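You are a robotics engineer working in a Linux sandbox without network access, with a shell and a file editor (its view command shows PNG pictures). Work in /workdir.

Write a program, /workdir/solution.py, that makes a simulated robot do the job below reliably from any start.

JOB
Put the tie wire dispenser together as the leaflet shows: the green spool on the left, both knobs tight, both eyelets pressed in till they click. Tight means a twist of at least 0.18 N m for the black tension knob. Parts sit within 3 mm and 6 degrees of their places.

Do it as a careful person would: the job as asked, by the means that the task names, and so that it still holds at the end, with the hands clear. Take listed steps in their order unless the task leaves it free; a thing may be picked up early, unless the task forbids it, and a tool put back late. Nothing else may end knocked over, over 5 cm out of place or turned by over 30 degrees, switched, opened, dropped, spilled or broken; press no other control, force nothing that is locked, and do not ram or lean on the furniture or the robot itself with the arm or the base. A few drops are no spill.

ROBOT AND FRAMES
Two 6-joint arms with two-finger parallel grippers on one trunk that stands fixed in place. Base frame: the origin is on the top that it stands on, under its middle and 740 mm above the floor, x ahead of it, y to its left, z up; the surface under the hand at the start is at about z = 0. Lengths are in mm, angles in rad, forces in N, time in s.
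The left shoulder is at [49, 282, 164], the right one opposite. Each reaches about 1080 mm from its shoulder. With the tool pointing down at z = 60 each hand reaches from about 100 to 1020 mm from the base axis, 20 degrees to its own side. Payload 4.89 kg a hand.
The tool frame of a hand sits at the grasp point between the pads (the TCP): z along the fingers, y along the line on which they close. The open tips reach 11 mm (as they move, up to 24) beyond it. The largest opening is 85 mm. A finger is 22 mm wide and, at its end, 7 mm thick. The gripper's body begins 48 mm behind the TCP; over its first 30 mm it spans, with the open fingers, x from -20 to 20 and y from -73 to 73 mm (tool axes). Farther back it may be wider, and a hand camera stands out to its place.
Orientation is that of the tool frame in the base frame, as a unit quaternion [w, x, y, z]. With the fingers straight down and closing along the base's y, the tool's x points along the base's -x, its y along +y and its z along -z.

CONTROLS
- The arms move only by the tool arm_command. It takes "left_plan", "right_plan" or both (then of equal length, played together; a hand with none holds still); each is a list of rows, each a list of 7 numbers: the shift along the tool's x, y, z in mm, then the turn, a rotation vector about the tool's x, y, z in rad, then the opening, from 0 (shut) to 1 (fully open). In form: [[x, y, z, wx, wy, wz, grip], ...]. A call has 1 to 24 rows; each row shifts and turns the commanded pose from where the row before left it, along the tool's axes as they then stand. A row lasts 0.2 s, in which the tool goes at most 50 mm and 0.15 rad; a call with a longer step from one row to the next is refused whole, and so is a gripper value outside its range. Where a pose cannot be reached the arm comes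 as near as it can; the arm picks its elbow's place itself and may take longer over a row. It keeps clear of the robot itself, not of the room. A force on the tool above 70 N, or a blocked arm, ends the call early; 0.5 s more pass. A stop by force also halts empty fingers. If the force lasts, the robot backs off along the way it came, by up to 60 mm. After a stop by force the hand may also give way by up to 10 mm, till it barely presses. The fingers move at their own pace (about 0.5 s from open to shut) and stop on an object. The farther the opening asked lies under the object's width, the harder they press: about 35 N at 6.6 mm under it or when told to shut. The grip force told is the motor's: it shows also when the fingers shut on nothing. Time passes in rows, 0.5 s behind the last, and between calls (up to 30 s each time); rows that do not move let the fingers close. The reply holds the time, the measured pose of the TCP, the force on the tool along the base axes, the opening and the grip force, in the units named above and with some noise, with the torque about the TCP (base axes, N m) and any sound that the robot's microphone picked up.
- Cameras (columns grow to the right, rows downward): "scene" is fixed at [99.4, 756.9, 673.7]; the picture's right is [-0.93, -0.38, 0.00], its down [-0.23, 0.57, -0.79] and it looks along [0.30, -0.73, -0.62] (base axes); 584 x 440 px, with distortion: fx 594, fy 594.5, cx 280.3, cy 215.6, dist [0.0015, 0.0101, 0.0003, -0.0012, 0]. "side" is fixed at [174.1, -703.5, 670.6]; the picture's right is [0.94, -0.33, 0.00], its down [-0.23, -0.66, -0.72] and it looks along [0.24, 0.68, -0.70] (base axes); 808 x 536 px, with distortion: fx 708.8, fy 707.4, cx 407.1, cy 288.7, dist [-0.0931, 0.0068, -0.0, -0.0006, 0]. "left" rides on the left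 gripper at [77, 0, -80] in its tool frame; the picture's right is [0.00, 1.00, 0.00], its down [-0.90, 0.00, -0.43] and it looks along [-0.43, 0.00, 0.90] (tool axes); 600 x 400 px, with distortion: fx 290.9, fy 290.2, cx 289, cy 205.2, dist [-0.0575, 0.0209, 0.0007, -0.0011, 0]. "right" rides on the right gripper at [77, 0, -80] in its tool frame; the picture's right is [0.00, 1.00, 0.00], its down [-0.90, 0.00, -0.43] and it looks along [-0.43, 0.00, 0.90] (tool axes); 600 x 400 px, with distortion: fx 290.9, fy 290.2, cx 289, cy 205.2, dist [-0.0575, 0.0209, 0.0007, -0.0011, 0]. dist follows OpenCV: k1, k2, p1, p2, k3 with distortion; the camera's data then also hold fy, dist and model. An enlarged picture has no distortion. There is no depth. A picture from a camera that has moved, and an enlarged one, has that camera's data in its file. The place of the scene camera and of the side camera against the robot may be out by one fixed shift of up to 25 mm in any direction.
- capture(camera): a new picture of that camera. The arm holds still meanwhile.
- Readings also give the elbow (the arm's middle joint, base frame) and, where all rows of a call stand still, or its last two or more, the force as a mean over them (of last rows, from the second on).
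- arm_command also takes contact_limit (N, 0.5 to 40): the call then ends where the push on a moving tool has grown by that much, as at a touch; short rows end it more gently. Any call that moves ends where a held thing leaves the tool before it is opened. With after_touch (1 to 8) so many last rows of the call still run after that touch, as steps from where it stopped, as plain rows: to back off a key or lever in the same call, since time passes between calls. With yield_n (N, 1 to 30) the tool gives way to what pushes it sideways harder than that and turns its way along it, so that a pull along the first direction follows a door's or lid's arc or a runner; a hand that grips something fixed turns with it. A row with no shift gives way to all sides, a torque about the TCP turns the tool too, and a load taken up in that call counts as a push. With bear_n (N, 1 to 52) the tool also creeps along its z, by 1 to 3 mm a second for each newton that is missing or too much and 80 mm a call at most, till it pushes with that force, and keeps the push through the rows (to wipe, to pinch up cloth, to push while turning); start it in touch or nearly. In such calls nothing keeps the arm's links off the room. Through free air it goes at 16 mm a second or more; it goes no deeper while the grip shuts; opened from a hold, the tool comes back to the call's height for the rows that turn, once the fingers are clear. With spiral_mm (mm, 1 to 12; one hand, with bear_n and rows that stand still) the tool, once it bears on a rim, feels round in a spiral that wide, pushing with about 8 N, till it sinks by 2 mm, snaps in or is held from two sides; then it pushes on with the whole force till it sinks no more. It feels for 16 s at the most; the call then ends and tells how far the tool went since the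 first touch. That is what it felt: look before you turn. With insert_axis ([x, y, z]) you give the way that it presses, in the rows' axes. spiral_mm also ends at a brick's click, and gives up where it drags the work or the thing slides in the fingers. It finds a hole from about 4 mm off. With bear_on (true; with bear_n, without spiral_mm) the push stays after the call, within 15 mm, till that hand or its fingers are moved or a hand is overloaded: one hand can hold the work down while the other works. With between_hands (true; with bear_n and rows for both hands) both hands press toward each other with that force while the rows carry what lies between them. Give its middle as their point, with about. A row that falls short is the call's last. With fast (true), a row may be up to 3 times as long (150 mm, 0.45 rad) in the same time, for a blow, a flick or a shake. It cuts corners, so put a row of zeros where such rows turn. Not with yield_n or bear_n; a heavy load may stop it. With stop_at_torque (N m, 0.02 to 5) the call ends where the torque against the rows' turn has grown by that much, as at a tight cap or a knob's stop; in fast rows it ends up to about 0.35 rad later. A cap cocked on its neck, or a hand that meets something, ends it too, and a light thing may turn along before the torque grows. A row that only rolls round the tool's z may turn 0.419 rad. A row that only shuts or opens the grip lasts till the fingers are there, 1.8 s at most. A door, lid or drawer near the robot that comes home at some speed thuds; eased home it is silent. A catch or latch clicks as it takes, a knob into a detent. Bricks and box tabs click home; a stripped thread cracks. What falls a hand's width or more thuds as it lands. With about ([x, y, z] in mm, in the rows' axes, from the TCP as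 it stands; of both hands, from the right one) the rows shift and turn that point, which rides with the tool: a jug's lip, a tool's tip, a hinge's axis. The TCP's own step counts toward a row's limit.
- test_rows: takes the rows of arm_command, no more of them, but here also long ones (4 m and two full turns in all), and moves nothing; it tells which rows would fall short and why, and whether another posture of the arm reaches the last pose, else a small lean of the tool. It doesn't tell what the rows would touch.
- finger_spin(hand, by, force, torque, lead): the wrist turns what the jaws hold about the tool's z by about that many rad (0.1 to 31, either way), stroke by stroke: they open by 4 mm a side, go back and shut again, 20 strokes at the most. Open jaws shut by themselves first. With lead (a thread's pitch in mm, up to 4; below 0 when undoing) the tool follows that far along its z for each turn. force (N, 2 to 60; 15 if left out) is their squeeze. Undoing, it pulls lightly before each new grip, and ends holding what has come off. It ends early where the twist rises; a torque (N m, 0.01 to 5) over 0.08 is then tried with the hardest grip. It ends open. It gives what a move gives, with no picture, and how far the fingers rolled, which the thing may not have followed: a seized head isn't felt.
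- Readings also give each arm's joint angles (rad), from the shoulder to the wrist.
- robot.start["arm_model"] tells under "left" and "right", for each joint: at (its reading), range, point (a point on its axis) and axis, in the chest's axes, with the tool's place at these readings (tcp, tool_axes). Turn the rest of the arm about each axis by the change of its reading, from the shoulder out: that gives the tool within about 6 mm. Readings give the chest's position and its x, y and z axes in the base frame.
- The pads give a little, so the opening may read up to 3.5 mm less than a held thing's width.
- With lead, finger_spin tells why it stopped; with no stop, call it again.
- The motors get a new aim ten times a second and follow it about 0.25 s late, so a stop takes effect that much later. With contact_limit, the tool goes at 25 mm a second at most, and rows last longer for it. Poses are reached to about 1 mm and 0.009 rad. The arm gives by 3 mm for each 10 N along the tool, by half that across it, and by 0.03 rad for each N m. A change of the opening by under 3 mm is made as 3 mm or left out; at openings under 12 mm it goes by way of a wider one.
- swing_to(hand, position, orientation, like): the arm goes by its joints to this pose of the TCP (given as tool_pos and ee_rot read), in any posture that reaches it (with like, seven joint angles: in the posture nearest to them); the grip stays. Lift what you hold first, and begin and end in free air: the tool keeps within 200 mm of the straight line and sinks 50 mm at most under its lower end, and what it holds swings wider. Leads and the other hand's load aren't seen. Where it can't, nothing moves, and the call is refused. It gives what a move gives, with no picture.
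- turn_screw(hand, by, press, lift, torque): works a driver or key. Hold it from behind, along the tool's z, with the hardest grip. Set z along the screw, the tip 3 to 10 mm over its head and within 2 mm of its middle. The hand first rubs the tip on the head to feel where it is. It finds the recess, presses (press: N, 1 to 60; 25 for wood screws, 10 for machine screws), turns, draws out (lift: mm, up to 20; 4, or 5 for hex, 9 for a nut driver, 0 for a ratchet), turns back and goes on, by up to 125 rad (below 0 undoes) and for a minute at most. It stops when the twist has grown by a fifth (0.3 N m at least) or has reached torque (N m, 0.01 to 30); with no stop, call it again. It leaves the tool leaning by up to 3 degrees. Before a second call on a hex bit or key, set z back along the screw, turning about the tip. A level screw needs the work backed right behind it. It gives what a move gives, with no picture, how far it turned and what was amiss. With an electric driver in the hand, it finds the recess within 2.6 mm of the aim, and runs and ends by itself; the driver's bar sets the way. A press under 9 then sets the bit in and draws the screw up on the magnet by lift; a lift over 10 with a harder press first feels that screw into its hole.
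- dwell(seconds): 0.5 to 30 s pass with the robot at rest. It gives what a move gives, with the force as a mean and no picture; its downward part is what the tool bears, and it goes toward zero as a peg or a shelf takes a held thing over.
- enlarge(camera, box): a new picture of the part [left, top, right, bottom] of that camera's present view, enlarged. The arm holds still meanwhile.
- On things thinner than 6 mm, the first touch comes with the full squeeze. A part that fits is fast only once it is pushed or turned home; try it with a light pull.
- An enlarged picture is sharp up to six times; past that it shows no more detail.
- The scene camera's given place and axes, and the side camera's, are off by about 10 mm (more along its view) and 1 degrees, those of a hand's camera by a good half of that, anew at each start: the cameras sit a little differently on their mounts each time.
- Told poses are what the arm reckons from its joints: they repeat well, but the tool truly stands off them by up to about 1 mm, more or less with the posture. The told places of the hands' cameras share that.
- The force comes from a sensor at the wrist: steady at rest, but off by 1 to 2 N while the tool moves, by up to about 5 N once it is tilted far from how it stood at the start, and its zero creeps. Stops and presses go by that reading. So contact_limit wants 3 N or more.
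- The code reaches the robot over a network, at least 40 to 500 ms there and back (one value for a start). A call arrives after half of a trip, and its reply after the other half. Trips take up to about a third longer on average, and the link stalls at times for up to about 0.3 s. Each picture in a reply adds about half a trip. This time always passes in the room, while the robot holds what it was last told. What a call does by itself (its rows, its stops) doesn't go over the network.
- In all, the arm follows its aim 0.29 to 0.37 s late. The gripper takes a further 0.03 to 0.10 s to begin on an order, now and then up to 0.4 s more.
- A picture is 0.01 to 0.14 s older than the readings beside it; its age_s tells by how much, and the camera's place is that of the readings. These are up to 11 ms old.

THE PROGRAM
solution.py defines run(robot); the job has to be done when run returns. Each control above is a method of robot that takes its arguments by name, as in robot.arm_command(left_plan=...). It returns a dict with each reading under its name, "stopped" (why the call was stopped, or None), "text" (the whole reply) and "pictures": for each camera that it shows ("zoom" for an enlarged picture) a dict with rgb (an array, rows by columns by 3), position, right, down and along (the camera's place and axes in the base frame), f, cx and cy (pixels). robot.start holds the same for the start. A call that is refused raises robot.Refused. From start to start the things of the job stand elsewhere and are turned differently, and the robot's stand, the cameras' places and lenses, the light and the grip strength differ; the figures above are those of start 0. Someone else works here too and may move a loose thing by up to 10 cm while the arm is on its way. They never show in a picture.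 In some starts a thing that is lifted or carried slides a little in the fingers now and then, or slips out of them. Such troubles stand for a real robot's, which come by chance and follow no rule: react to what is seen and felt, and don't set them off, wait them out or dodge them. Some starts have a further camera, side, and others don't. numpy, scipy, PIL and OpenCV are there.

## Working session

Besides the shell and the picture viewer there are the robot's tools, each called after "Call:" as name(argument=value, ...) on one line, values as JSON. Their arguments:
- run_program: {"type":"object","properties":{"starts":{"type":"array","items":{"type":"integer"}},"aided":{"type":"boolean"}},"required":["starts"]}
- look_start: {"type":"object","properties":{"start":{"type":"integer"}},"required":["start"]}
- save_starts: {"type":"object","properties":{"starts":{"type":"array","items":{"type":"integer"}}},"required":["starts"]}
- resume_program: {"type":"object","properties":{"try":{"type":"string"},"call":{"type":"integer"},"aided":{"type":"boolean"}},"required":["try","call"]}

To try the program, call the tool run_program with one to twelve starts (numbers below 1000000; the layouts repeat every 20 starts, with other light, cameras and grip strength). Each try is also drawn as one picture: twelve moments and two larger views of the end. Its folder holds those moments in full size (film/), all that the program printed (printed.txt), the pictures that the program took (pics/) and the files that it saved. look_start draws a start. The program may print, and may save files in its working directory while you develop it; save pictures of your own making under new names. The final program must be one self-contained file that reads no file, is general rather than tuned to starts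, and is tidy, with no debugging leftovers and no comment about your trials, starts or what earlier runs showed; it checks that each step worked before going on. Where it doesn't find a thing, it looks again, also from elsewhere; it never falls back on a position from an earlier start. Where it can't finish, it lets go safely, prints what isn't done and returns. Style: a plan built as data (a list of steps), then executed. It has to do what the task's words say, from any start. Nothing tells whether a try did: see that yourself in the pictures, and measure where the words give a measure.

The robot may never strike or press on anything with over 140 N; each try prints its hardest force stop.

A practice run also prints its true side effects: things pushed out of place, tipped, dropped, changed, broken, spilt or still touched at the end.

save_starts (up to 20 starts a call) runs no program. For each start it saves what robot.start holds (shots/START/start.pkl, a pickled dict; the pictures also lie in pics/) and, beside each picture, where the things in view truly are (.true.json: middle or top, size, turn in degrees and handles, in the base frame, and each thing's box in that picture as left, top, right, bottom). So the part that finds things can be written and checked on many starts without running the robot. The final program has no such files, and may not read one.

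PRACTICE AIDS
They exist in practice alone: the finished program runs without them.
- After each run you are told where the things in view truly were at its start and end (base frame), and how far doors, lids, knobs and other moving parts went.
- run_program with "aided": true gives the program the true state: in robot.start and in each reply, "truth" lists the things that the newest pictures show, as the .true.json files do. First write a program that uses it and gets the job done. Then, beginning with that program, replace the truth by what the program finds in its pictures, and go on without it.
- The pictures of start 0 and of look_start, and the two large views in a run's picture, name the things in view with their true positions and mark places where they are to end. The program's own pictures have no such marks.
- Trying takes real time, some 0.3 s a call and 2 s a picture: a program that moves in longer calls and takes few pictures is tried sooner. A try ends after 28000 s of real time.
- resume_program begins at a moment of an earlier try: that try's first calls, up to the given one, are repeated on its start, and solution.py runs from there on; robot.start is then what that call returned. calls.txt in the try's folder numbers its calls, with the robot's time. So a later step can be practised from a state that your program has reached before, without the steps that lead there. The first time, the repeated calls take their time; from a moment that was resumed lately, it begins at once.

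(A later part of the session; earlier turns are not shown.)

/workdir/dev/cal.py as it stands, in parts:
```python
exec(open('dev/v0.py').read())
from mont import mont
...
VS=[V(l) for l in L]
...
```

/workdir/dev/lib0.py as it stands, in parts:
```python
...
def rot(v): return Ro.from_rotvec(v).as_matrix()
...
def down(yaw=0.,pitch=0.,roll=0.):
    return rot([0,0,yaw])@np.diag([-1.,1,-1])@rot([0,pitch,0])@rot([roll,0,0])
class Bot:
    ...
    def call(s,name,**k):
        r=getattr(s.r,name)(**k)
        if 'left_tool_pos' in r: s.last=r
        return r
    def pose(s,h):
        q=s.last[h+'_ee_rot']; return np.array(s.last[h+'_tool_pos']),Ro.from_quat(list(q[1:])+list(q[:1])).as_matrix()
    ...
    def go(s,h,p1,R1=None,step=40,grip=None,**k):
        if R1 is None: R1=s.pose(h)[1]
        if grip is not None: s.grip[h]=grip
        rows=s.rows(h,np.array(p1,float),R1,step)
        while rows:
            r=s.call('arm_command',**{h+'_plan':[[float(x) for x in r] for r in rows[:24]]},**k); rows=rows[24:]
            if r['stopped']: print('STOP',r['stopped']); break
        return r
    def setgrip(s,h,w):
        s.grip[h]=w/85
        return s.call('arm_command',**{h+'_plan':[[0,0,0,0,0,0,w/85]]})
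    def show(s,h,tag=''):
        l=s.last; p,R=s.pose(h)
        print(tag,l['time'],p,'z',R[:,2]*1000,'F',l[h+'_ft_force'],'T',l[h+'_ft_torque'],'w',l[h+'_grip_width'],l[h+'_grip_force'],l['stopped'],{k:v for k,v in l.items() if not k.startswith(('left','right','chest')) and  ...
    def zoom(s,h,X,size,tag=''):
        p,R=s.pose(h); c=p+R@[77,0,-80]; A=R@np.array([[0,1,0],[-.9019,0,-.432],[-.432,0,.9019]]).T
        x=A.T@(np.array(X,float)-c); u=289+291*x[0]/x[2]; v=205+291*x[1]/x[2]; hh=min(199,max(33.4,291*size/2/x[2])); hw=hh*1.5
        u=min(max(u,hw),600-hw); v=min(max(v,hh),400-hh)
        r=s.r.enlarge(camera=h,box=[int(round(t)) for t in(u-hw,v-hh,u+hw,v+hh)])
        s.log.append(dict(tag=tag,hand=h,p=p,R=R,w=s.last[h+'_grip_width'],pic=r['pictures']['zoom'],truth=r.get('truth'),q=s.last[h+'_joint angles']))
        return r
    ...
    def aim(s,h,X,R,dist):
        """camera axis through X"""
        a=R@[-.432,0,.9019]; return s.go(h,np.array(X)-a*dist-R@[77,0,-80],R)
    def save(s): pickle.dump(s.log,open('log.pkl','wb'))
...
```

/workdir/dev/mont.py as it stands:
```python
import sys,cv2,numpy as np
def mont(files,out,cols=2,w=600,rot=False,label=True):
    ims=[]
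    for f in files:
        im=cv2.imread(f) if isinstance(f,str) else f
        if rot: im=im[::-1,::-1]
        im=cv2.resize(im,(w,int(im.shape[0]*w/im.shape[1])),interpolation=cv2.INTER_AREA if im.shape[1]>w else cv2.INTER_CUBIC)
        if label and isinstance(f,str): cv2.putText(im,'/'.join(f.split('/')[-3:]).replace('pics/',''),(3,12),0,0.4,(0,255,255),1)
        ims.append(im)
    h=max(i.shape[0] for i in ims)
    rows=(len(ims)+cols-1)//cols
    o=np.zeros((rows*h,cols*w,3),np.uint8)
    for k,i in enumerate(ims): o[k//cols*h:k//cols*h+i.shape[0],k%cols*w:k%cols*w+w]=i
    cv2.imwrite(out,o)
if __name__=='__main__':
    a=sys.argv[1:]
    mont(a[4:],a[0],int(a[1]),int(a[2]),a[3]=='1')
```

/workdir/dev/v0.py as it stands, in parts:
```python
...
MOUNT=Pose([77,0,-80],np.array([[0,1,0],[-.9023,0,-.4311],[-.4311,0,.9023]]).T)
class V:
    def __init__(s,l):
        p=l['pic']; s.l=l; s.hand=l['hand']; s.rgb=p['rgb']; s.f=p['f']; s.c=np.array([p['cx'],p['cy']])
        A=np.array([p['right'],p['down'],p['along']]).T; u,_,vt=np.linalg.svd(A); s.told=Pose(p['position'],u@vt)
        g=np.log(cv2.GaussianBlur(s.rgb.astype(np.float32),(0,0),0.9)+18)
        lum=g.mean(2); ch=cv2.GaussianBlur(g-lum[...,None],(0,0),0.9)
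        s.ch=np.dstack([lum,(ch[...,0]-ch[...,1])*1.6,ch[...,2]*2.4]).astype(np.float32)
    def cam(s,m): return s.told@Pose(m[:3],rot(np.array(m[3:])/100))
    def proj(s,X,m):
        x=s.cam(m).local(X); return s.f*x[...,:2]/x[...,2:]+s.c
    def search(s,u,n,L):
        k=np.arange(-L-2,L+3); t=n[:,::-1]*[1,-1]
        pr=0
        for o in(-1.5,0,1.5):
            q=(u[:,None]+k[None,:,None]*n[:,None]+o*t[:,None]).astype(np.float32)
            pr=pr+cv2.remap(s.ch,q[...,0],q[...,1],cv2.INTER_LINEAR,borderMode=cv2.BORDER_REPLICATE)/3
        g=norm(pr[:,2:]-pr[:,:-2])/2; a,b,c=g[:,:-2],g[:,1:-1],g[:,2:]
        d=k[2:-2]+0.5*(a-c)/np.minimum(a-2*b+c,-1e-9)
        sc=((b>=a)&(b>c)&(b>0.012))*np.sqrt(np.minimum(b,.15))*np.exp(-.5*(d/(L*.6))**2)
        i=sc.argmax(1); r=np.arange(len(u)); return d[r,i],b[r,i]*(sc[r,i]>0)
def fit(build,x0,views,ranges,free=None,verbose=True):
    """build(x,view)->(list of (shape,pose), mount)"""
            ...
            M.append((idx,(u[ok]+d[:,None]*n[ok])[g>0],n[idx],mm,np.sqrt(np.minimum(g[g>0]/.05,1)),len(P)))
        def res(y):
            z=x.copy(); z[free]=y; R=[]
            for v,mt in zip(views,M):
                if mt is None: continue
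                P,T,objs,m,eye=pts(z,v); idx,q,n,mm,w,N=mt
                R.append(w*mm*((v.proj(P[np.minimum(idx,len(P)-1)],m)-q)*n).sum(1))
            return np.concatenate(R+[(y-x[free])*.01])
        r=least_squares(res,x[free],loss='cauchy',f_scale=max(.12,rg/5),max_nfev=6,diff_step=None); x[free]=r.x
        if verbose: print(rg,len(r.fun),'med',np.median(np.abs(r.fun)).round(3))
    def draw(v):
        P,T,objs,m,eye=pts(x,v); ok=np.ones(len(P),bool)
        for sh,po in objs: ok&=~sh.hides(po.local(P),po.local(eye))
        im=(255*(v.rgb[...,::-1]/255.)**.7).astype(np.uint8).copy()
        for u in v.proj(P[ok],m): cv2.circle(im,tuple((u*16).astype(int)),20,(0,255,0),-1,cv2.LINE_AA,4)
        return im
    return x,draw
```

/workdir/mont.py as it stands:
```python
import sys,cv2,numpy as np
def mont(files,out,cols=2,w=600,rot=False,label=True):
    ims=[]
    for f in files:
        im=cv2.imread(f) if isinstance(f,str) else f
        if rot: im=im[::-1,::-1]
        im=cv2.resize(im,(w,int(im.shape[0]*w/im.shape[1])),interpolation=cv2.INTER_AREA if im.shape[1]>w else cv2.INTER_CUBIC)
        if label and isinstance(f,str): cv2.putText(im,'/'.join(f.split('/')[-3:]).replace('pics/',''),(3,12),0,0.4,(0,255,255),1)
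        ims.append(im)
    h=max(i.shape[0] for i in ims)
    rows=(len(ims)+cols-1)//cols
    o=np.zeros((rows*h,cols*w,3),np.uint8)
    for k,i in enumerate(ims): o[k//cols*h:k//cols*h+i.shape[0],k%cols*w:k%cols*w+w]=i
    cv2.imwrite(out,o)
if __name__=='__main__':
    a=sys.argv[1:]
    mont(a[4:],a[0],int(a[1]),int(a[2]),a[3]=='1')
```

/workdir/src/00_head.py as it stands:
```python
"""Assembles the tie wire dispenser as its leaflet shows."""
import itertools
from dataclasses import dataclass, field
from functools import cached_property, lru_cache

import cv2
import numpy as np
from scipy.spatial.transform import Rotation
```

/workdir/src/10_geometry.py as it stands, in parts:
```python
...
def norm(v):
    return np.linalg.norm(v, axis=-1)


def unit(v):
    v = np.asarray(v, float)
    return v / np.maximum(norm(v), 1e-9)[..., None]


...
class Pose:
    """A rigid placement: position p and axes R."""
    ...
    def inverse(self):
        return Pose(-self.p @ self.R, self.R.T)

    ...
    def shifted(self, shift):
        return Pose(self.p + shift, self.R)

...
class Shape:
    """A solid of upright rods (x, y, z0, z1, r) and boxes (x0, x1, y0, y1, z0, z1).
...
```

View /workdir/v/a.png

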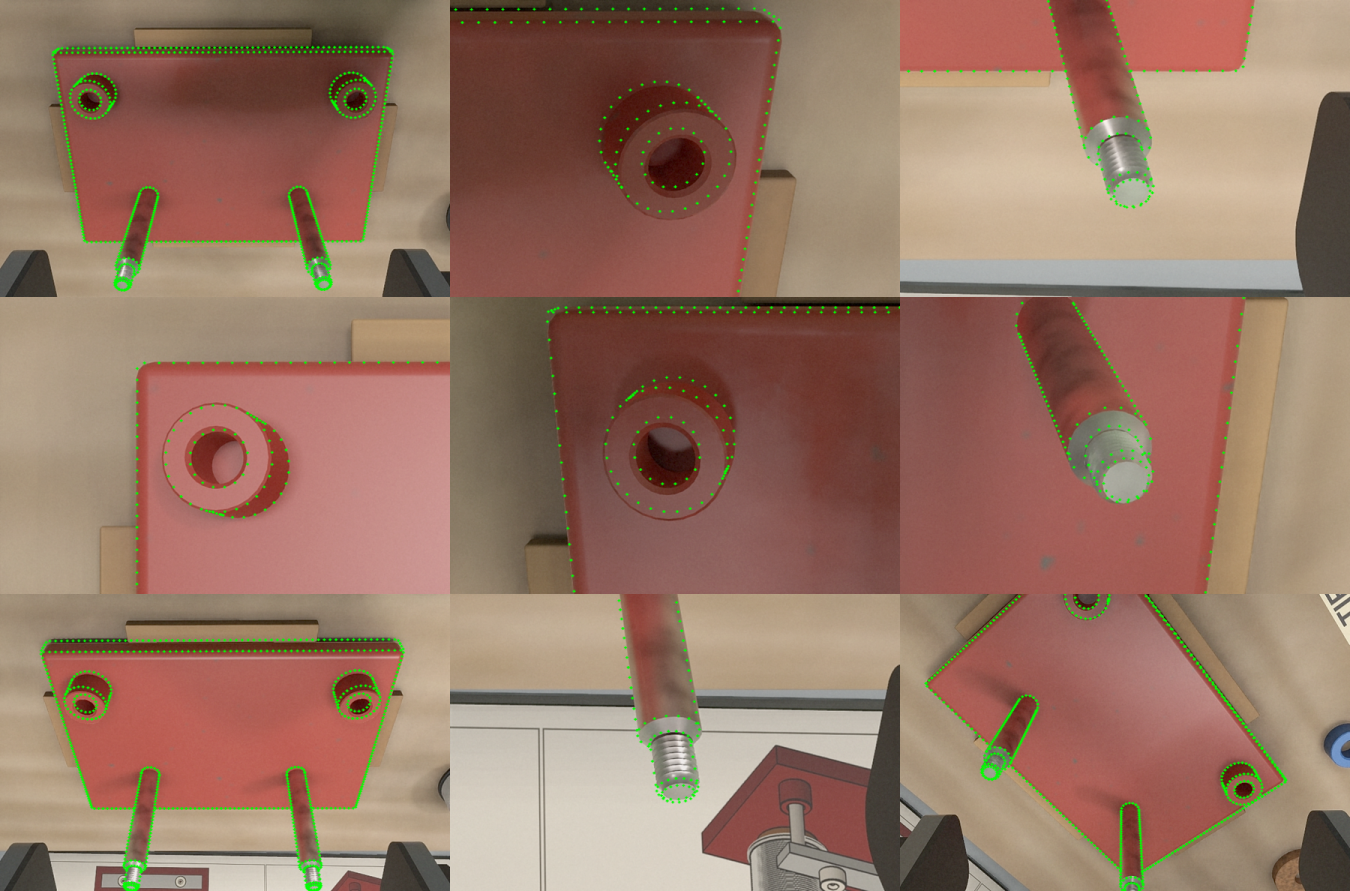

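```bash
cd /workdir; cat > dev/cal2.py <<'E'
__name__='x'
exec(open('dev/cal.py').read())
x=pickle.load(open('dev/cal0.pkl','rb')); x[22]=14; x[23]=30; x[19]=72
b0=build
def build(x,v):
    o,m=b0(x[:32],v)
    if v.hand=='right': o=[(o[0][0],o[0][1].shifted(x[32:35]))]
    return o,m
x=np.r_[x,0,0,0]
x,draw=fit(build,x,VS,[2,1.5,1,.7,.5])
print(x[:6],x[6:12],x[12:18],dict(zip(names,x[18:].round(2).tolist())),x[32:])
pickle.dump(x,open('dev/cal1.pkl','wb'))
M={'left':x[6:12],'right':x[12:18]}
L=pickle.load(open('runs/006_start0/log.pkl','rb'))
ims=[draw(VS[i]) for i in(1,16)]
def part(tag,p0,w0,d0,mk,rg=(3,2,1.5,1,.7,.5),nz=True):
    vs=[V(l) for l in L if l['tag']==tag]
    bd=lambda x,v:([(mk(*x[6:]),Pose(x[:3],rot(x[3:6]/100)))],M[v.hand])
    x,draw=fit(bd,list(p0)+list(w0)+d0,vs,rg[:3],free=range(6),verbose=False)
    x,draw=fit(bd,x,vs,rg[2:],verbose=False)
    print(tag,x[:3],x[3:6],x[6:]); ims.extend([draw(vs[0]),draw(vs[-1])])
ring=lambda r,h,rh:Shape([(0,0,-h/2,h/2,r)],rims=[(0,0,h/2,rh)],spacing=2)
part('pad',[343,210,19],[0,0,0],[21,9,7],ring)
part('collar',[267,133,20],[0,0,0],[12.5,12,7],ring)
part('knob',[189,-202,8],[0,0,0],[15.6,16,5],ring)
part('spool',[424,212,39],[0,0,0],[27,50,7.3,3,26],lambda r,h,rh,t,rw:Shape([(0,0,-h/2,-h/2+t,r),(0,0,h/2-t,h/2,r),(0,0,-h/2+t,h/2-t,rw)],rims=[(0,0,h/2,rh)],spacing=2))
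eye=lambda r,h,rs,hs,rh:Shape([(0,0,-h/2,h/2,r),(0,0,-h/2-hs,-h/2,rs)],rims=[(0,0,h/2,rh)],spacing=1.5)
part('eye',[323,-277,26],[0,0,0],[8.8,10,5,7,3.6],eye)
part('eyelying',[416.5,-256,23],[0,157,0],[8.8,10,5,7,3.6],eye)
part('bridge',[441,-330,68],[0,0,83*1.745],[84,11,8,72,5,54,48,6],lambda l,w,t,ly,lr,ll,hy,hr:Shape([(0,s*ly,-ll,-t/2,lr) for s in(-1,1)],[(-w,w,-l,l,-t/2,t/2)],[(0,s*hy,t/2,hr) for s in(-1,1)],spacing=2.3))
mont(ims,'v/a.png',4,400)
# battens and board from the bridge views
vs=[V(l) for l in L if l['tag']=='bridge']
def bd(x,v):
    a=x[:6];b=x[6:12]
    return [(Shape(boxes=[(c[0]-c[2],c[0]+c[2],c[1]-c[3],c[1]+c[3],14.5,c[4]) for c in(a,b)],rims=[(c[0],c[1]+s*c[5],c[4],6) for c in(a,b) for s in(-1,1)],spacing=2.3),Pose())],M['right']
x,draw=fit(bd,[465,-250,16,86,28,72,375,-255,15,50,22,35],vs,[8,6,4,3,2,1,1],verbose=False)
print(x); mont(ims+[draw(v) for v in vs],'v/a.png',5,360)
E
time python3 dev/cal2.py
```

```text
2 11172 med 0.307
1.5 11028 med 0.278
1 10656 med 0.259
0.7 10588 med 0.245
0.5 10368 med 0.237
[374.25  30.93  14.82   0.06   0.01   0.09] [ 1.66 -0.98  2.54 -0.06 -0.1   0.23] [-0.97  6.56  5.34  0.29  0.16  1.03] {'sx': -42.01, 'sy': 72.01, 'px': 27.03, 'py': 47.79, 'top': 13.93, 'sock': 30.01, 'rs': 10.82, 'rh': 5.88, 'shoulder': 82.24, 'rtip': 3.03, 'hx': 64.38, 'hy': 94.27, 'rspin': 5.84, 'rstub': 3.77} [ 0.03 -0.01 -0.03]
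pad [342.94 210.6   18.33] [ 0.1  -0.5  -0.22] [20.88  8.39  6.54]
collar [266.83 133.74  20.2 ] [ 0.89 -2.94  4.01] [12.68 11.97  6.99]
knob [ 188.62 -201.09    7.49] [ -0.14   5.96 -21.1 ] [15.56 15.69  5.02]
spool [423.88 212.38  38.96] [-1.29 -0.3  -0.33] [27.36 50.53  7.58  3.21 26.06]
eye [ 323.12 -276.33   25.67] [-1.24  1.95 -0.02] [ 8.81 10.    5.    7.    3.6 ]
eyelying [ 416.4  -255.63   22.45] [ 23.08 153.95   8.88] [8.81 9.98 5.   7.   3.6 ]
bridge [ 440.4  -329.     66.67] [ -0.22  -0.48 144.92] [83.84 11.    7.68 72.36  4.87 55.37 48.13  5.21]
[ 464.22 -250.07   16.75   86.     27.82   72.    375.1  -255.14   15.71   50.2    21.81   34.91]
real	0m23.571s
user	0m26.713s
sys	0m0.389s
```

View /workdir/v/a.png

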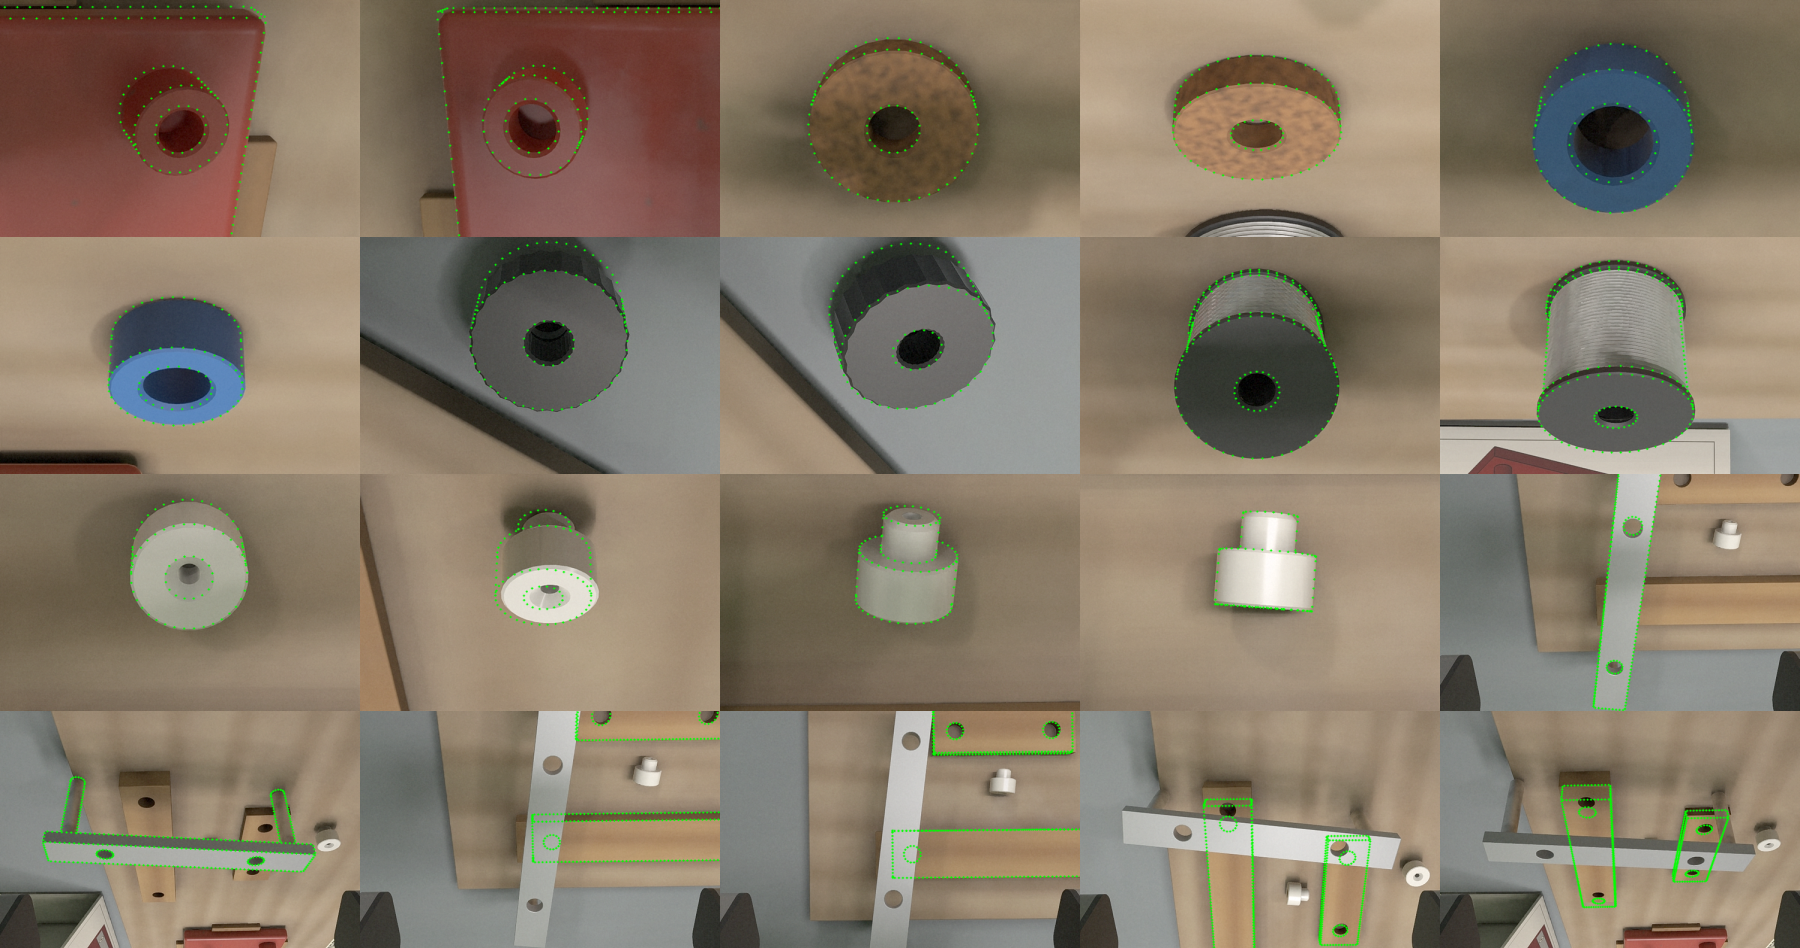

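```bash
cd /workdir; python3 - <<'E'
s=open('dev/v0.py').read()
s=s.replace("""        r=least_squares(res,x[free],loss='cauchy',f_scale=max(.12,rg/5),max_nfev=6,diff_step=None); x[free]=r.x
        if verbose: print(rg,len(r.fun),'med',np.median(np.abs(r.fun)).round(3))""","""        y=x[free].copy(); r=res(y); J=np.stack([(res(y+e*1e-3)-r)/1e-3 for e in np.eye(len(y))],1); d=0*y
        for it in range(12):
            e=r+J@d; w=1/(1+(e/max(.15,rg/4))**2); d=-np.linalg.solve(J.T@(J*w[:,None])+.05*np.eye(len(y)),J.T@(w*r))
        x[free]+=d
        if verbose: print(rg,len(r),'med',np.median(np.abs(e)).round(3))""")
s=s.replace("class V:","""_c=circle
circle=lambda x,y,z,r,n:_c(x,y,z,r,36)
def line(a,b,sp):
    a,b=np.asarray(a,float),np.asarray(b,float); n=int(np.clip(2**round(np.log2(norm(b-a)/sp*1.07)),2,32))
    return a+(b-a)*(np.arange(n)[:,None]+.5)/n,np.tile(unit(b-a),(n,1))
class V:""")
open('dev/v0.py','w').write(s)
s=open('dev/cal2.py').read()
s=s.replace("[465,-250,16,86,28,72,375,-255,15,50,22,35]","[465,-260,16,90,28,72,375,-255,15,50,22,35]").replace("[2,1.5,1,.7,.5])\nprint(x[:6]","[2,1.5,1.5,1,1,.7,.7,.5])\nprint(x[:6]")
open('dev/cal2.py','w').write(s)
E
time python3 dev/cal2.py
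```

```text
2 13688 med 0.194
1.5 13706 med 0.162
1.5 13712 med 0.15
1 13484 med 0.138
1 13459 med 0.135
0.7 13392 med 0.132
0.7 13381 med 0.131
0.5 13259 med 0.127
[374.26  30.96  15.71   0.06  -0.25  -0.09] [ 1.92 -3.1  -2.81 -0.8  -0.18  0.32] [-1.81  5.47 -0.81 -0.39  0.13  1.23] {'sx': -42.5, 'sy': 73.45, 'px': 27.87, 'py': 48.94, 'top': 13.79, 'sock': 29.43, 'rs': 10.93, 'rh': 5.25, 'shoulder': 82.57, 'rtip': 3.06, 'hx': 65.21, 'hy': 95.67, 'rspin': 6.01, 'rstub': 3.95} [ 0.93 -0.97  0.37]
pad [342.19 210.71  18.17] [-0.46 -0.7  -0.  ] [21.53  8.38  6.6 ]
collar [266.11 133.94  20.  ] [ 0.23 -0.64  0.01] [13.28 11.15  6.52]
knob [ 189.02 -202.16    9.19] [-0.38 -1.47 -0.  ] [15.77 15.65  5.03]
spool [423.28 212.1   39.72] [-0.18 -1.35 -0.01] [27.91 49.57  7.08  2.56 26.44]
eye [ 323.06 -277.08   26.29] [ 0.38  1.41 -0.  ] [9.27 9.55 5.16 6.77 3.87]
eyelying [ 416.6  -256.51   22.19] [  7.52 154.12  -7.47] [ 9.19 10.23  5.16  7.31  2.97]
bridge [ 441.38 -329.91   68.42] [  0.53  -0.83 144.84] [85.4  11.19  7.84 73.63  4.92 56.49 48.92  5.53]
[ 465.74 -258.72   17.18   90.8    27.32   73.17  373.93 -253.39   17.41   53.03   20.96   35.74]
real	0m20.335s
user	0m21.229s
sys	0m0.291s
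```

```bash
cd /workdir; python3 - <<'E'
s=open('dev/cal2.py').read()
s=s.replace("x[19]=72","x[19]=72; x[21]=48").replace("[2,1.5,1.5,1,1,.7,.7,.5])\nprint(x[:6]","[2,1.5,1.5,1,1,.7,.7,.5],free=[i for i in range(35) if i not in(19,21)],verbose=False)\nprint(x[:6]")
s+='''
# fingers
Fi=[V(l) for l in L if l['tag']=='fing']
ims=[]
for v in Fi:
    p=v.l['pic']; K=np.array([[p['f'],0,p['cx']],[0,p['fy'],p['cy']],[0,0,1]]); K2=K.copy(); K2[1,1]=p['f']
    v.l['pic']=dict(p,rgb=cv2.undistort(p['rgb'],K,p['dist'],None,K2)); v=V(v.l); w=v.l['w']
    tip=24.2-57.3+np.sqrt(57.3**2-(w/2-6)**2); tool=v.told@MOUNT.inverse()
    bd=lambda x,v:([(Shape(boxes=[(-11,11,s*w/2,s*(w/2+7),tip-37.5,tip) for s in(-1,1)],spacing=4),tool)],M['left'])
    x,draw=fit(bd,[0],[v],[]); ims.append(draw(v)[230:,70:500])
mont(ims,'v/b.png',2,860)
'''
open('dev/cal2.py','w').write(s)
E
time python3 dev/cal2.py
```

```text
[374.1   30.95  14.35   0.05  -0.21  -0.08] [ 1.9  -3.06  2.27 -0.81 -0.19  0.31] [-1.72  5.29  4.23 -0.42  0.12  1.22] {'sx': -41.72, 'sy': 72.0, 'px': 27.28, 'py': 48.0, 'top': 15.55, 'sock': 30.73, 'rs': 10.75, 'rh': 5.15, 'shoulder': 82.8, 'rtip': 3.01, 'hx': 63.85, 'hy': 93.73, 'rspin': 5.89, 'rstub': 3.88} [ 0.9  -0.95  0.31]
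pad [342.26 210.75  18.09] [-0.63 -1.16  0.  ] [20.88  8.27  6.34]
collar [266.08 133.94  19.95] [ 0.32 -1.24  0.01] [12.88 11.24  6.38]
knob [ 188.92 -202.08    8.22] [0.13 1.25 0.  ] [15.43 16.11  4.95]
spool [423.14 212.78  39.94] [ 0.04  0.8  -0.  ] [27.8  47.79  7.62  2.9  26.45]
eye [ 323.05 -277.04   26.22] [0.96 1.71 0.  ] [8.99 9.35 5.03 6.62 3.75]
eyelying [ 416.51 -256.47   22.2 ] [  7.55 154.13  -7.49] [8.94 9.97 5.03 7.12 2.95]
bridge [ 441.37 -329.9    67.94] [  0.54  -0.85 144.85] [83.81 10.98  7.69 72.27  4.83 55.43 48.01  5.43]
[ 465.3  -259.93   16.85   89.2    27.57   71.75  375.12 -254.79   17.09   52.05   21.32   35.09]
real	0m19.774s
user	0m20.606s
sys	0m0.293s
```

View /workdir/v/b.png

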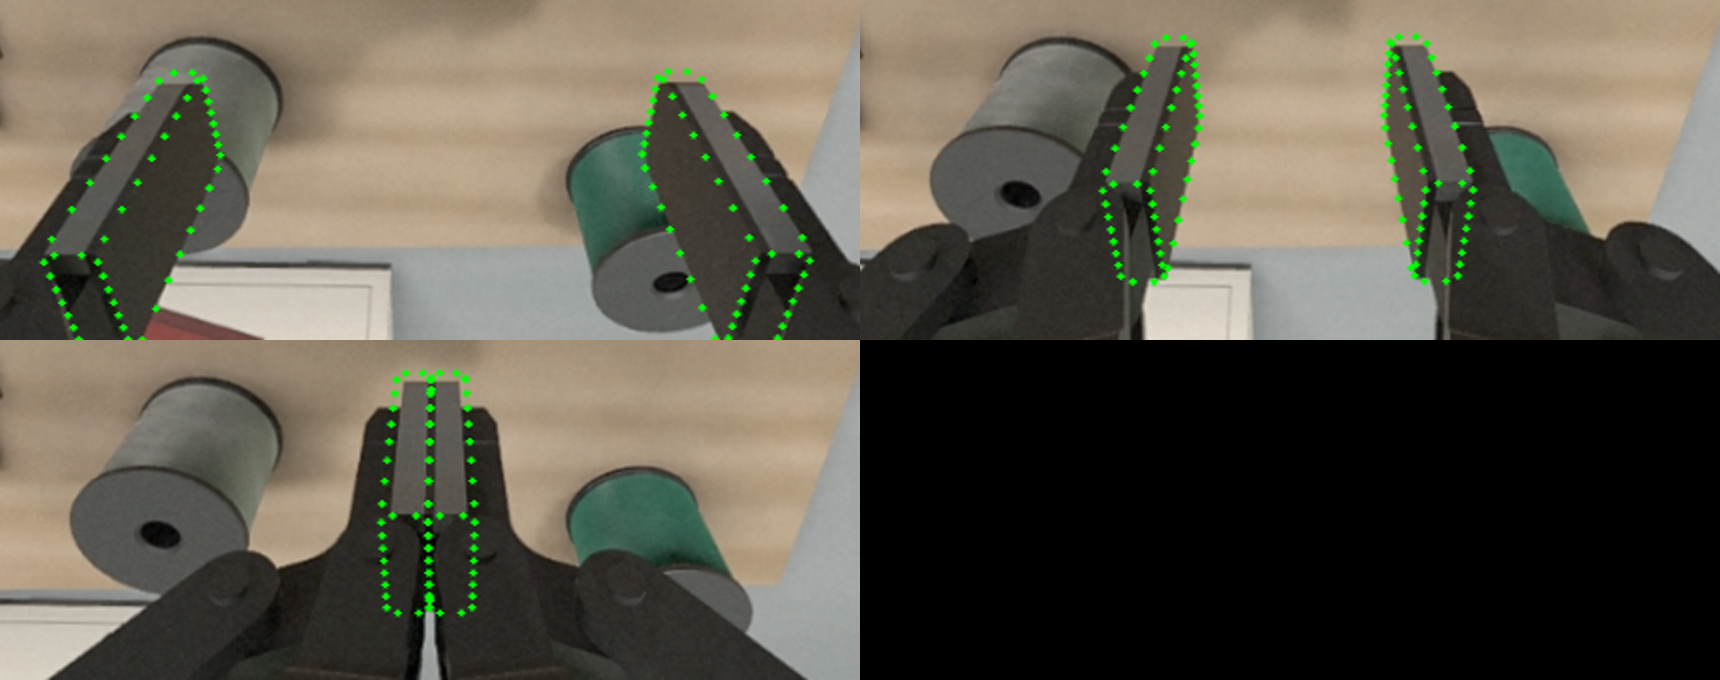

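```bash
cd /workdir; cat > dev/e3.py <<'E'
import sys
def tip(w): return 24.2-57.3+np.sqrt(57.3**2-(w/2-6)**2)
def run(robot):
    out=sys.stdout; sys.stdout=open('log.txt','w')
    try: main(robot)
    finally: sys.stdout.close(); sys.stdout=out
def main(robot):
    b=Bot(robot)
    b.go('right',[400,-330,300],down()); b.go('left',[400,330,300],down())
    r=robot.enlarge(camera='left',box=[0,0,600,400]); print(r.keys(),r['text'],{k:v for k,v in r['pictures']['zoom'].items() if k!='rgb'},r['pictures']['zoom']['rgb'].shape)
    for T in ([155,354,38],[250,412,38],[900,900,38],[300,200,38]):
        p,R=b.pose('left'); d=R.T@(np.array(T)-p)
        r=robot.test_rows(left_plan=[[d[0],d[1],0,0,0,0,1],[0,0,d[2],0,0,0,1]]); print({k:v for k,v in r.items() if k not in('truth',)})
    def fine(h,T,R):
        for i in range(5):
            b.go(h,T,R)
            if np.linalg.norm((b.pose(h)[0]-T)[:2])<.35: break
    def pick(h,X,w,yaw,ztip):
        R=down(yaw); b.go(h,[X[0],X[1],150],R,grip=min(85,w+14)/85)
        fine(h,np.array([X[0],X[1],ztip+tip(w)+20]),R); b.go(h,[X[0],X[1],ztip+tip(w)],R,step=5,contact_limit=8)
        b.setgrip(h,w-8); b.show(h,'gripped'); b.go(h,[X[0],X[1],160],R); b.show(h,'lifted')
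        b.zoom(h,b.pose(h)[0]-[0,0,18],60,'inhand')
    def put(h,X,yaw,z0,z1,lim=8):
        R=down(yaw); b.go(h,[X[0],X[1],z0+25],R); b.zoom(h,[X[0],X[1],z0-20],70,'over'); fine(h,np.array([X[0],X[1],z0]),R); b.show(h,'above')
        b.go(h,[X[0],X[1],z1],R,step=4,contact_limit=lim); b.show(h,'down')
    def rel(h,w):
        b.setgrip(h,w); b.show(h,'released'); p,R=b.pose(h); b.go(h,[p[0],p[1],160],R); b.zoom(h,[p[0],p[1],70],120,'after')
    F=np.array([325,80]); S=F+[27.2,48]
    pick('left',[191,170],42,0,15.5); put('left',S,0,109+4+1.5+tip(42),109-44); rel('left',50)
    pick('left',[376,421],54,0,44); put('left',S,0,109+4+30+tip(54),39+30+tip(54)-3); rel('left',64)
    pick('left',[314,450],26,0,16); put('left',S,0,109+4+2+tip(26),89+2+tip(26)-3); rel('left',36)
    b.go('left',[400,380,250],down())
    h='right'
    pick(h,[195,-111],32,0,17); put(h,S,0,109+4+3+tip(32),109+3+tip(32)-4,5)
    r=b.call('arm_command',right_plan=[[0,0,0,0,0,0,b.grip[h]]]*4,bear_n=6); b.show(h,'bear'); print(r['text'].split('\n')[-1])
    r=b.call('arm_command',right_plan=[[0,0,0,0,0,0.3,b.grip[h]]]*8,bear_n=6,stop_at_torque=0.15); b.show(h,'turn')
    for i in range(3):
        r=b.call('finger_spin',hand=h,by=25,force=15,torque=0.26,lead=1.25); b.show(h,'spin'); print(r['text'])
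        print([t for t in r['truth'] if 'knob' in t['name']])
    rel(h,46)
    pick(h,[304,-325],22,np.radians(3+90),60); put(h,F+[-41.8,0],np.pi/2,45+4+46+tip(22),30+46+tip(22)-3,12); rel(h,34)
    pick(h,[243,-89],18,0,23); put(h,F+[-41.8,-48],np.pi/2,88+3+9+tip(18),88+2+tip(18)-3,6)
    for f in (8,14,20,28):
        r=b.call('arm_command',right_plan=[[0,0,0,0,0,0,b.grip[h]]]*5,bear_n=f); b.show(h,'bear')
    print(r['text'])
    rel(h,30)
    b.save()
E
cat dev/lib0.py dev/e3.py > solution.py
```

```text
(no output)
```

Call:
run_program(starts=[3], aided=true)

```text
start 3: the program ran to its end; ended at 316 s after 117 calls; force stops 0; side effects: none; picture: runs/007_start3/film.png
truly, at the start (base frame, mm): wire guide bridge middle [304.0, -325.0, 43.0], turned 3.0 degrees; cork brake pad middle [122.0, 246.0, 5.0], turned 140.0 degrees; green wire spool middle [376.0, 421.0, 39.0], turned 89.0 degrees; blue thrust collar middle [314.0, 450.0, 20.0], turned 60.0 degrees; cork brake pad middle [191.0, 170.0, 19.0], turned 31.0 degrees; bare wire spool middle [426.0, 232.0, 39.0], turned -96.0 degrees; blue thrust collar middle [185.0, 262.0, 20.0], turned -53.0 degrees; black tension knob middle [195.0, -111.0, 22.0], turned 28.0 degrees; white guide eyelet middle [243.0, -89.0, 23.0], turned 53.0 degrees; black tension knob middle [156.0, -221.0, 15.0], turned -155.0 degrees; white guide eyelet middle [274.0, -220.0, 23.0], turned 10.0 degrees; tie wire leaflet middle [591.0, 5.0, 133.0], turned -87.0 degrees; red dispenser foot middle [325.0, 80.0, 62.0], turned -90.0 degrees; tie wire work board middle [315.0, 80.0, 14.0], turned -90.0 degrees; orange work t-shirt middle [304.0, 658.0, 40.0], its own corners (two of the hem, then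 the upper outer ends) [[307.0, 776.0, 7.0], [315.0, 640.0, 1.0], [197.0, 757.0, 5.0], [370.0, 737.0, 1.0]], the middle of its top edge [284.0, 529.0, 10.0], 13% lying open
truly, at the end (base frame, mm): wire guide bridge middle [303.0, -325.0, 43.0], turned 3.0 degrees; cork brake pad middle [122.0, 246.0, 5.0], turned 140.0 degrees; green wire spool middle [352.0, 127.0, 64.0], turned 89.0 degrees; blue thrust collar middle [352.0, 128.0, 95.0], turned 60.0 degrees; cork brake pad middle [352.0, 128.0, 34.0], turned 31.0 degrees; bare wire spool middle [426.0, 232.0, 39.0], turned -96.0 degrees; blue thrust collar middle [185.0, 262.0, 20.0], turned -53.0 degrees; black tension knob middle [352.0, 128.0, 109.0], turned -5.0 degrees; white guide eyelet middle [284.0, 32.0, 39.0], turned 144.0 degrees; black tension knob middle [156.0, -221.0, 14.0], turned -155.0 degrees; white guide eyelet middle [274.0, -220.0, 23.0], turned 10.0 degrees; red dispenser foot middle [325.0, 80.0, 62.0], turned -90.0 degrees; tie wire work board middle [315.0, 80.0, 14.0], turned -90.0 degrees; tie wire leaflet middle [591.0, 5.0, 133.0], turned -87.0 degrees; orange work t-shirt middle [304.0, 658.0, 40.0], its own corners (two of the hem, then the upper outer ends) [[307.0, 776.0, 7.0], [315.0, 640.0, 1.0], [197.0, 757.0, 5.0], [370.0, 737.0, 1.0]], the middle of its top edge [284.0, 529.0, 10.0], 13% lying open
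```

```bash
cd /workdir; grep -v -E "^(left_|right_|chest|time|STOP|left joints)" runs/007_start3/log.txt | sed -E 's/stopped in row ([0-9]+) \((left|right) hand\): the force on the tool changed by as much as was asked;[^{]*/touch /; s/\{.stopped in row[^}]*\}//; s/  +/ /g' | cut -c1-700
```

```text
dict_keys(['stopped', 'text', '0.95 times; it has an f, cx and cy of its own', 'truth', 'pictures']) 0.95 times; it has an f, cx and cy of its own {'position': array([322.8, 328.9, 379.6]), 'right': array([0., 1., 0.]), 'down': array([ 0.9 , -0. , 0.43]), 'along': array([ 0.43, 0. , -0.9 ]), 'f': 275.9, 'cx': 288.2, 'cy': 203.4, 'age_s': 0.069} (396, 600, 3)
{'stopped': None, 'text': "left hand would fall short: row 1, 2 (row 1: the arm would meet the robot's body; short by 34.0 mm and 0.0 rad; no clear posture reaches the last pose from here)", 'left hand would fall short': "row 1, 2 (row 1: the arm would meet the robot's body; short by 34.0 mm and 0.0 rad; no clear posture reaches the last pose from here)", 'pictures': {}}
{'stopped': None, 'text': "left hand would fall short: row 2 (row 2: the arm would meet the robot's body; short by 259.0 mm and 0.0 rad; no clear posture reaches the last pose from here; it does with the tool turned by [-0.192, 0.192, 0.0] rad about the base axes)", 'left hand would fall short': "row 2 (row 2: the arm would meet the robot's body; short by 259.0 mm and 0.0 rad; no clear posture reaches the last pose from here; it does with the tool turned by [-0.192, 0.192, 0.0] rad about the base axes)", 'pictures': {}}
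{'stopped': None, 'text': 'left hand would fall short: row 1, 2 (row 1: joint 3 at its end (1 is at the shoulder); short by 140.0 mm and 0.0 rad; no clear posture reaches the last pose from here; it does with the tool turned by [0.367, -0.367, 0.0] rad about the base axes)', 'left hand would fall short': 'row 1, 2 (row 1: joint 3 at its end (1 is at the shoulder); short by 140.0 mm and 0.0 rad; no clear posture reaches the last pose from here; it does with the tool turned by [0.367, -0.367, 0.0] rad about the base axes)', 'pictures': {}}
{'stopped': None, 'text': 'every row is in reach', 'every row is in reach': '', 'pictures': {}}
gripped 17.5 [190.9 169.7 37.4] z [ 0. 0. -1000.] F [0.5, 0.1, 0.2] T [-0.01, 0.09, -0.01] w 42.1 38.1 None 
lifted 19.1 [190.5 171. 159.6] z [ -4. -4. -999.98] F [0.9, 0.2, 0.3] T [-0.03, 0.15, -0.05] w 42.1 38.1 None 
above 26.7 [352.6 128.1 136.4] z [ 4. 0. -999.99] F [0.6, 0.4, 0.0] T [-0.05, 0.11, -0.01] w 42.1 38.2 None 
down 31.1 [352.3 128. 65.3] z [ 4. 0. -999.99] F [-0.1, 0.6, 0.5] T [-0.09, 0.02, 0.01] w 42.1 38.7 None 
released 32.3 [352.4 127.8 64.4] z [ -6. 0. -999.98] F [0.2, 0.3, 0.5] T [-0.05, 0.05, -0.01] w 50.8 0.0 None 
gripped 44.9 [376. 420.6 64.9] z [ -5.99 8.01 -999.95] F [0.9, -0.1, 0.7] T [-0.06, 0.06, 0.0] w 54.8 33.8 None 
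lifted 46.3 [375.3 421.5 159.5] z [ 0.02 -4. -999.99] F [0.2, 0.0, -3.3] T [0.01, 0.04, -0.03] w 54.8 33.3 None 
above 51.4 [352.2 127.7 163.8] z [ 2.01 8. -999.97] F [0.7, 0.6, -3.6] T [-0.1, 0.13, -0.01] w 54.8 34.4 None 
down 56.4 [352.6 127.8 89.9] z [ 0. 0. -1000.] F [0.4, 0.6, -1.6] T [-0.05, 0.07, -0.01] w 54.8 33.8 touch 
released 57.6 [352.6 127.7 90. ] z [ 0. 0. -1000.] F [0.4, 0.1, 0.7] T [-0.04, 0.07, 0.0] w 64.5 0.0 None 
gripped 68.4 [313.9 450.3 39.3] z [ 4. 4. -999.98] F [0.3, 0.1, 0.6] T [-0.02, 0.08, 0.0] w 25.7 37.8 None 
lifted 70.0 [314.6 449.7 160. ] z [ -4. -4. -999.98] F [0.6, 0.9, 0.4] T [-0.12, 0.11, -0.03] w 25.7 37.7 None 
above 75.6 [352.1 127.9 139. ] z [ -0. 2. -1000.] F [0.6, 0.7, 0.4] T [-0.11, 0.1, 0.0] w 25.7 37.6 None 
down 78.0 [352.5 127.4 114.2] z [ 0. 0. -1000.] F [0.2, 0.3, 1.1] T [-0.04, 0.04, 0.0] w 25.7 39.1 touch 
released 79.3 [352.4 127.4 114.1] z [ 0. 0. -1000.] F [0.5, 0.2, 0.2] T [-0.03, 0.08, 0.01] w 35.6 0.1 None 
gripped 90.9 [ 195.2 -110.5 40.6] z [ 0. 0. -1000.] F [0.9, -0.3, 0.2] T [0.02, 0.14, 0.01] w 32.1 37.9 None 
lifted 92.3 [ 194.8 -111.8 158.9] z [ 0. 0. -1000.] F [-0.3, 0.0, -0.4] T [-0.02, -0.02, 0.0] w 32.1 37.4 None 
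above 99.7 [352.4 127.8 139.1] z [ -2. 2. -1000.] F [-0.9, 0.7, -0.4] T [-0.12, -0.14, 0.01] w 32.1 37.7 None 
down 101.0 [352.5 127.9 134.7] z [ -2. -6. -999.98] F [-0.9, 0.1, -0.2] T [0.0, -0.12, -0.02] w 32.1 37.3 touch 
bear 102.6 [352.5 127.9 134.7] z [ -2. -6. -999.98] F [-1.9, -1.3, 6.5] T [-0.07, -0.08, -0.01] w 32.1 37.7 None 
turn 105.0 [352.8 127.8 134.2] z [ -5.38 1.74 -999.98] F [-0.8, 2.8, 3.9] T [-0.24, -0.08, 0.03] w 32.1 38.0 None 
spin 166.5 [352.5 127.8 130.9] z [ -2.42 13.2 -999.91] F [-1.0, -0.1, 0.5] T [0.02, -0.16, -0.01] w 47.5 0.1 None {'fingers rolled': 15.359, 'strokes': 6}
fingers rolled: 15.359
strokes: 6
[{'name': 'black tension knob', 'centre': [352.0, 128.0, 113.0], 'size': [32.0, 32.0, 16.0], 'yaw': 100.0, 'tilt': 0, 'foot_top_z': [105.0, 121.0]}, {'name': 'black tension knob', 'centre': [156.0, -221.0, 14.0], 'size': [32.0, 32.0, 16.0], 'yaw': -155.0, 'tilt': 58, 'foot_top_z': [-6.0, 35.0]}]
spin 230.5 [352.3 127.6 129.3] z [ -2.82 10.4 -999.94] F [0.0, 0.3, -0.8] T [-0.03, 0.0, -0.01] w 47.5 0.1 None {'fingers rolled': 15.708, 'strokes': 6}
fingers rolled: 15.708
strokes: 6
[{'name': 'black tension knob', 'centre': [352.0, 128.0, 110.0], 'size': [32.0, 32.0, 16.0], 'yaw': -81.0, 'tilt': 0, 'foot_top_z': [102.0, 118.0]}, {'name': 'black tension knob', 'centre': [156.0, -221.0, 14.0], 'size': [32.0, 32.0, 16.0], 'yaw': -155.0, 'tilt': 58, 'foot_top_z': [-6.0, 35.0]}]
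spin 265.5 [352.3 127.6 128.8] z [ -8.64 11.72 -999.89] F [0.2, 0.5, 0.7] T [-0.09, 0.02, -0.01] w 47.2 0.0 the twist at the wrist rose to the torque asked for {'fingers rolled': 4.468, 'strokes': 4}
fingers rolled: 4.468
strokes: 4
stopped: the twist at the wrist rose to the torque asked for
[{'name': 'black tension knob', 'centre': [352.0, 128.0, 109.0], 'size': [32.0, 32.0, 16.0], 'yaw': -5.0, 'tilt': 0, 'foot_top_z': [101.0, 117.0]}, {'name': 'black tension knob', 'centre': [156.0, -221.0, 14.0], 'size': [32.0, 32.0, 16.0], 'yaw': -155.0, 'tilt': 57, 'foot_top_z': [-6.0, 35.0]}]
released 266.5 [352.3 127.6 128.8] z [ -8.64 11.72 -999.89] F [0.2, 0.6, 0.5] T [-0.09, 0.02, 0.0] w 47.2 0.0 None 
gripped 277.2 [ 304.2 -324.6 96.2] z [ -0.07 2.83 -1000. ] F [-0.9, -0.2, 4.8] T [-0.06, -0.03, 0.01] w 14.0 0.6 None 
lifted 278.4 [ 303.4 -324.5 158.3] z [ 1.59 -7.03 -999.97] F [-0.5, 0.2, -0.2] T [-0.03, -0.08, -0.01] w 14.0 0.1 None 
above 284.3 [283.4 79.8 119.2] z [ -1.41 -1.41 -1000. ] F [-0.2, 0.4, 0.1] T [-0.07, -0.06, -0.02] w 14.0 0.1 None 
down 286.3 [283.3 80.1 97.2] z [ -1.41 -1.41 -1000. ] F [0.6, 0.2, 0.5] T [-0.04, 0.08, 0.02] w 14.0 0.1 None 
released 287.5 [283.3 80.1 96.9] z [ -1.41 -1.41 -1000. ] F [0.5, 0.5, 0.6] T [-0.09, 0.07, 0.03] w 34.0 0.1 None 
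gripped 297.1 [243.2 -89. 47.1] z [ -0. -2. -1000.] F [-0.3, 0.0, 0.4] T [-0.01, -0.05, 0.0] w 18.1 26.9 None 
lifted 298.6 [243.2 -89.1 159.7] z [ -0. -2. -1000.] F [-0.1, 0.1, -0.4] T [-0.03, -0.02, -0.01] w 18.1 26.3 None 
above 303.6 [283. 31.9 123.8] z [ 0. -0. -1000.] F [-0.3, -0.3, 0.3] T [0.04, -0.04, 0.03] w 18.1 26.1 None 
down 305.3 [283.6 32. 111.4] z [ -1.41 -1.41 -1000. ] F [-0.6, 0.0, 0.7] T [-0.01, -0.08, 0.02] w 18.1 27.0 None 
bear 307.1 [284. 32.4 99.3] z [ -1.41 -1.41 -1000. ] F [0.0, 0.6, 0.3] T [-0.1, -0.01, 0.0] w 18.1 26.4 None 
bear 308.9 [284. 32.4 75.1] z [ 0. -0. -1000.] F [0.3, 0.2, 1.5] T [-0.03, 0.03, -0.01] w 18.1 27.1 None 
bear 310.7 [283.9 32.3 63.1] z [ 0. -0. -1000.] F [-4.0, -3.8, 19.8] T [-0.15, -0.01, -0.01] w 18.1 26.2 None 
bear 312.6 [283.8 32.9 58. ] z [ -0. 2.83 -1000. ] F [-3.7, -1.3, 20.5] T [0.04, -0.04, -0.01] w 18.1 25.7 None 
right joints allow a turn about the tool's z of: [3.665, -2.269]
released 314.2 [283.6 32.8 57.9] z [ -0. 2.83 -1000. ] F [-0.4, 0.1, 0.8] T [0.0, -0.07, -0.01] w 29.7 0.0 None 
```

```bash
cd /workdir; cat > dev/e4.py <<'E'
def run(robot):
    b=Bot(robot)
    sg={'left':1,'right':-1}; P=down(0,.4456)
    def park(h,y,x=440,z=520): 
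        b.go(h,np.array([x,y,z])-P@[77,0,-80],P,step=48); b.call('arm_command',**{h+'_plan':[[0,0,0,0,0,0,1]]})
    for h in sg:
        p,R=b.pose(h); b.go(h,[p[0],p[1],410],R,step=48); park(h,sg[h]*260)
    T={}
    for h in sg:
        r=b.zoom(h,[440,sg[h]*260,0],900,'wide')
        for t in r['truth']: T[t['name'],tuple(t['centre'])]=t
    for t in robot.start['truth']: T[t['name'],tuple(t['centre'])]=t
    F=np.array([t['centre'] for t in T.values() if 'foot' in t['name']][0]); F[2]=40
    parts=[t for t in T.values() if not any(k in t['name'] for k in('foot','board','leaflet','shirt'))]
    pickle.dump(list(T.values()),open('truth.pkl','wb'))
    for h in sg:
        s=sg[h]; o='left' if h=='right' else 'right'
        park(o,F[1]-s*400)
        for yaw,pitch,dist in[(0,.45,340),(-s*1.3,0,250),(0,-.25,250),(s*1.3,0,250)]:
            b.aim(h,F,down(yaw,pitch),dist); b.call('arm_command',**{h+'_plan':[[0,0,0,0,0,0,1]]}); b.zoom(h,F,200 if yaw else 170,'foot')
        park(h,F[1]+s*260,F[0]+80)
        for dx in(-130,110): b.zoom(h,[F[0]+dx,F[1]+s*260,0],400,'tile')
        mine=[t for t in parts if (s>0)==any(k in t['name'] for k in('pad','collar','spool'))]
        for t in mine:
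            b.zoom(h,t['centre'],max(t['size'])*1.3,'far'); b.log[-1]['thing']=t
        for t in sorted(mine,key=lambda t:t['centre'][1]):
            c=np.array(t['centre']); near=np.hypot(c[0]-60,c[1]-s*420)<260
            b.go(h,[max(c[0],300) if near else min(c[0],470),c[1],190 if 'bridge' in t['name'] else 135],down(0,.45 if near else 0),step=48); b.call('arm_command',**{h+'_plan':[[0,0,0,0,0,0,1]]})
            b.zoom(h,c,max(t['size'])*1.2+20,'near'); b.log[-1]['thing']=t
        park(h,F[1]+s*100,F[0]-40,430)
        b.zoom(h,[F[0]-30,F[1]+s*260,0],480,'tile2')
    for l in b.log: l.pop('truth')
    b.save()
E
cat dev/lib0.py dev/e4.py > solution.py
```

```text
(no output)
```

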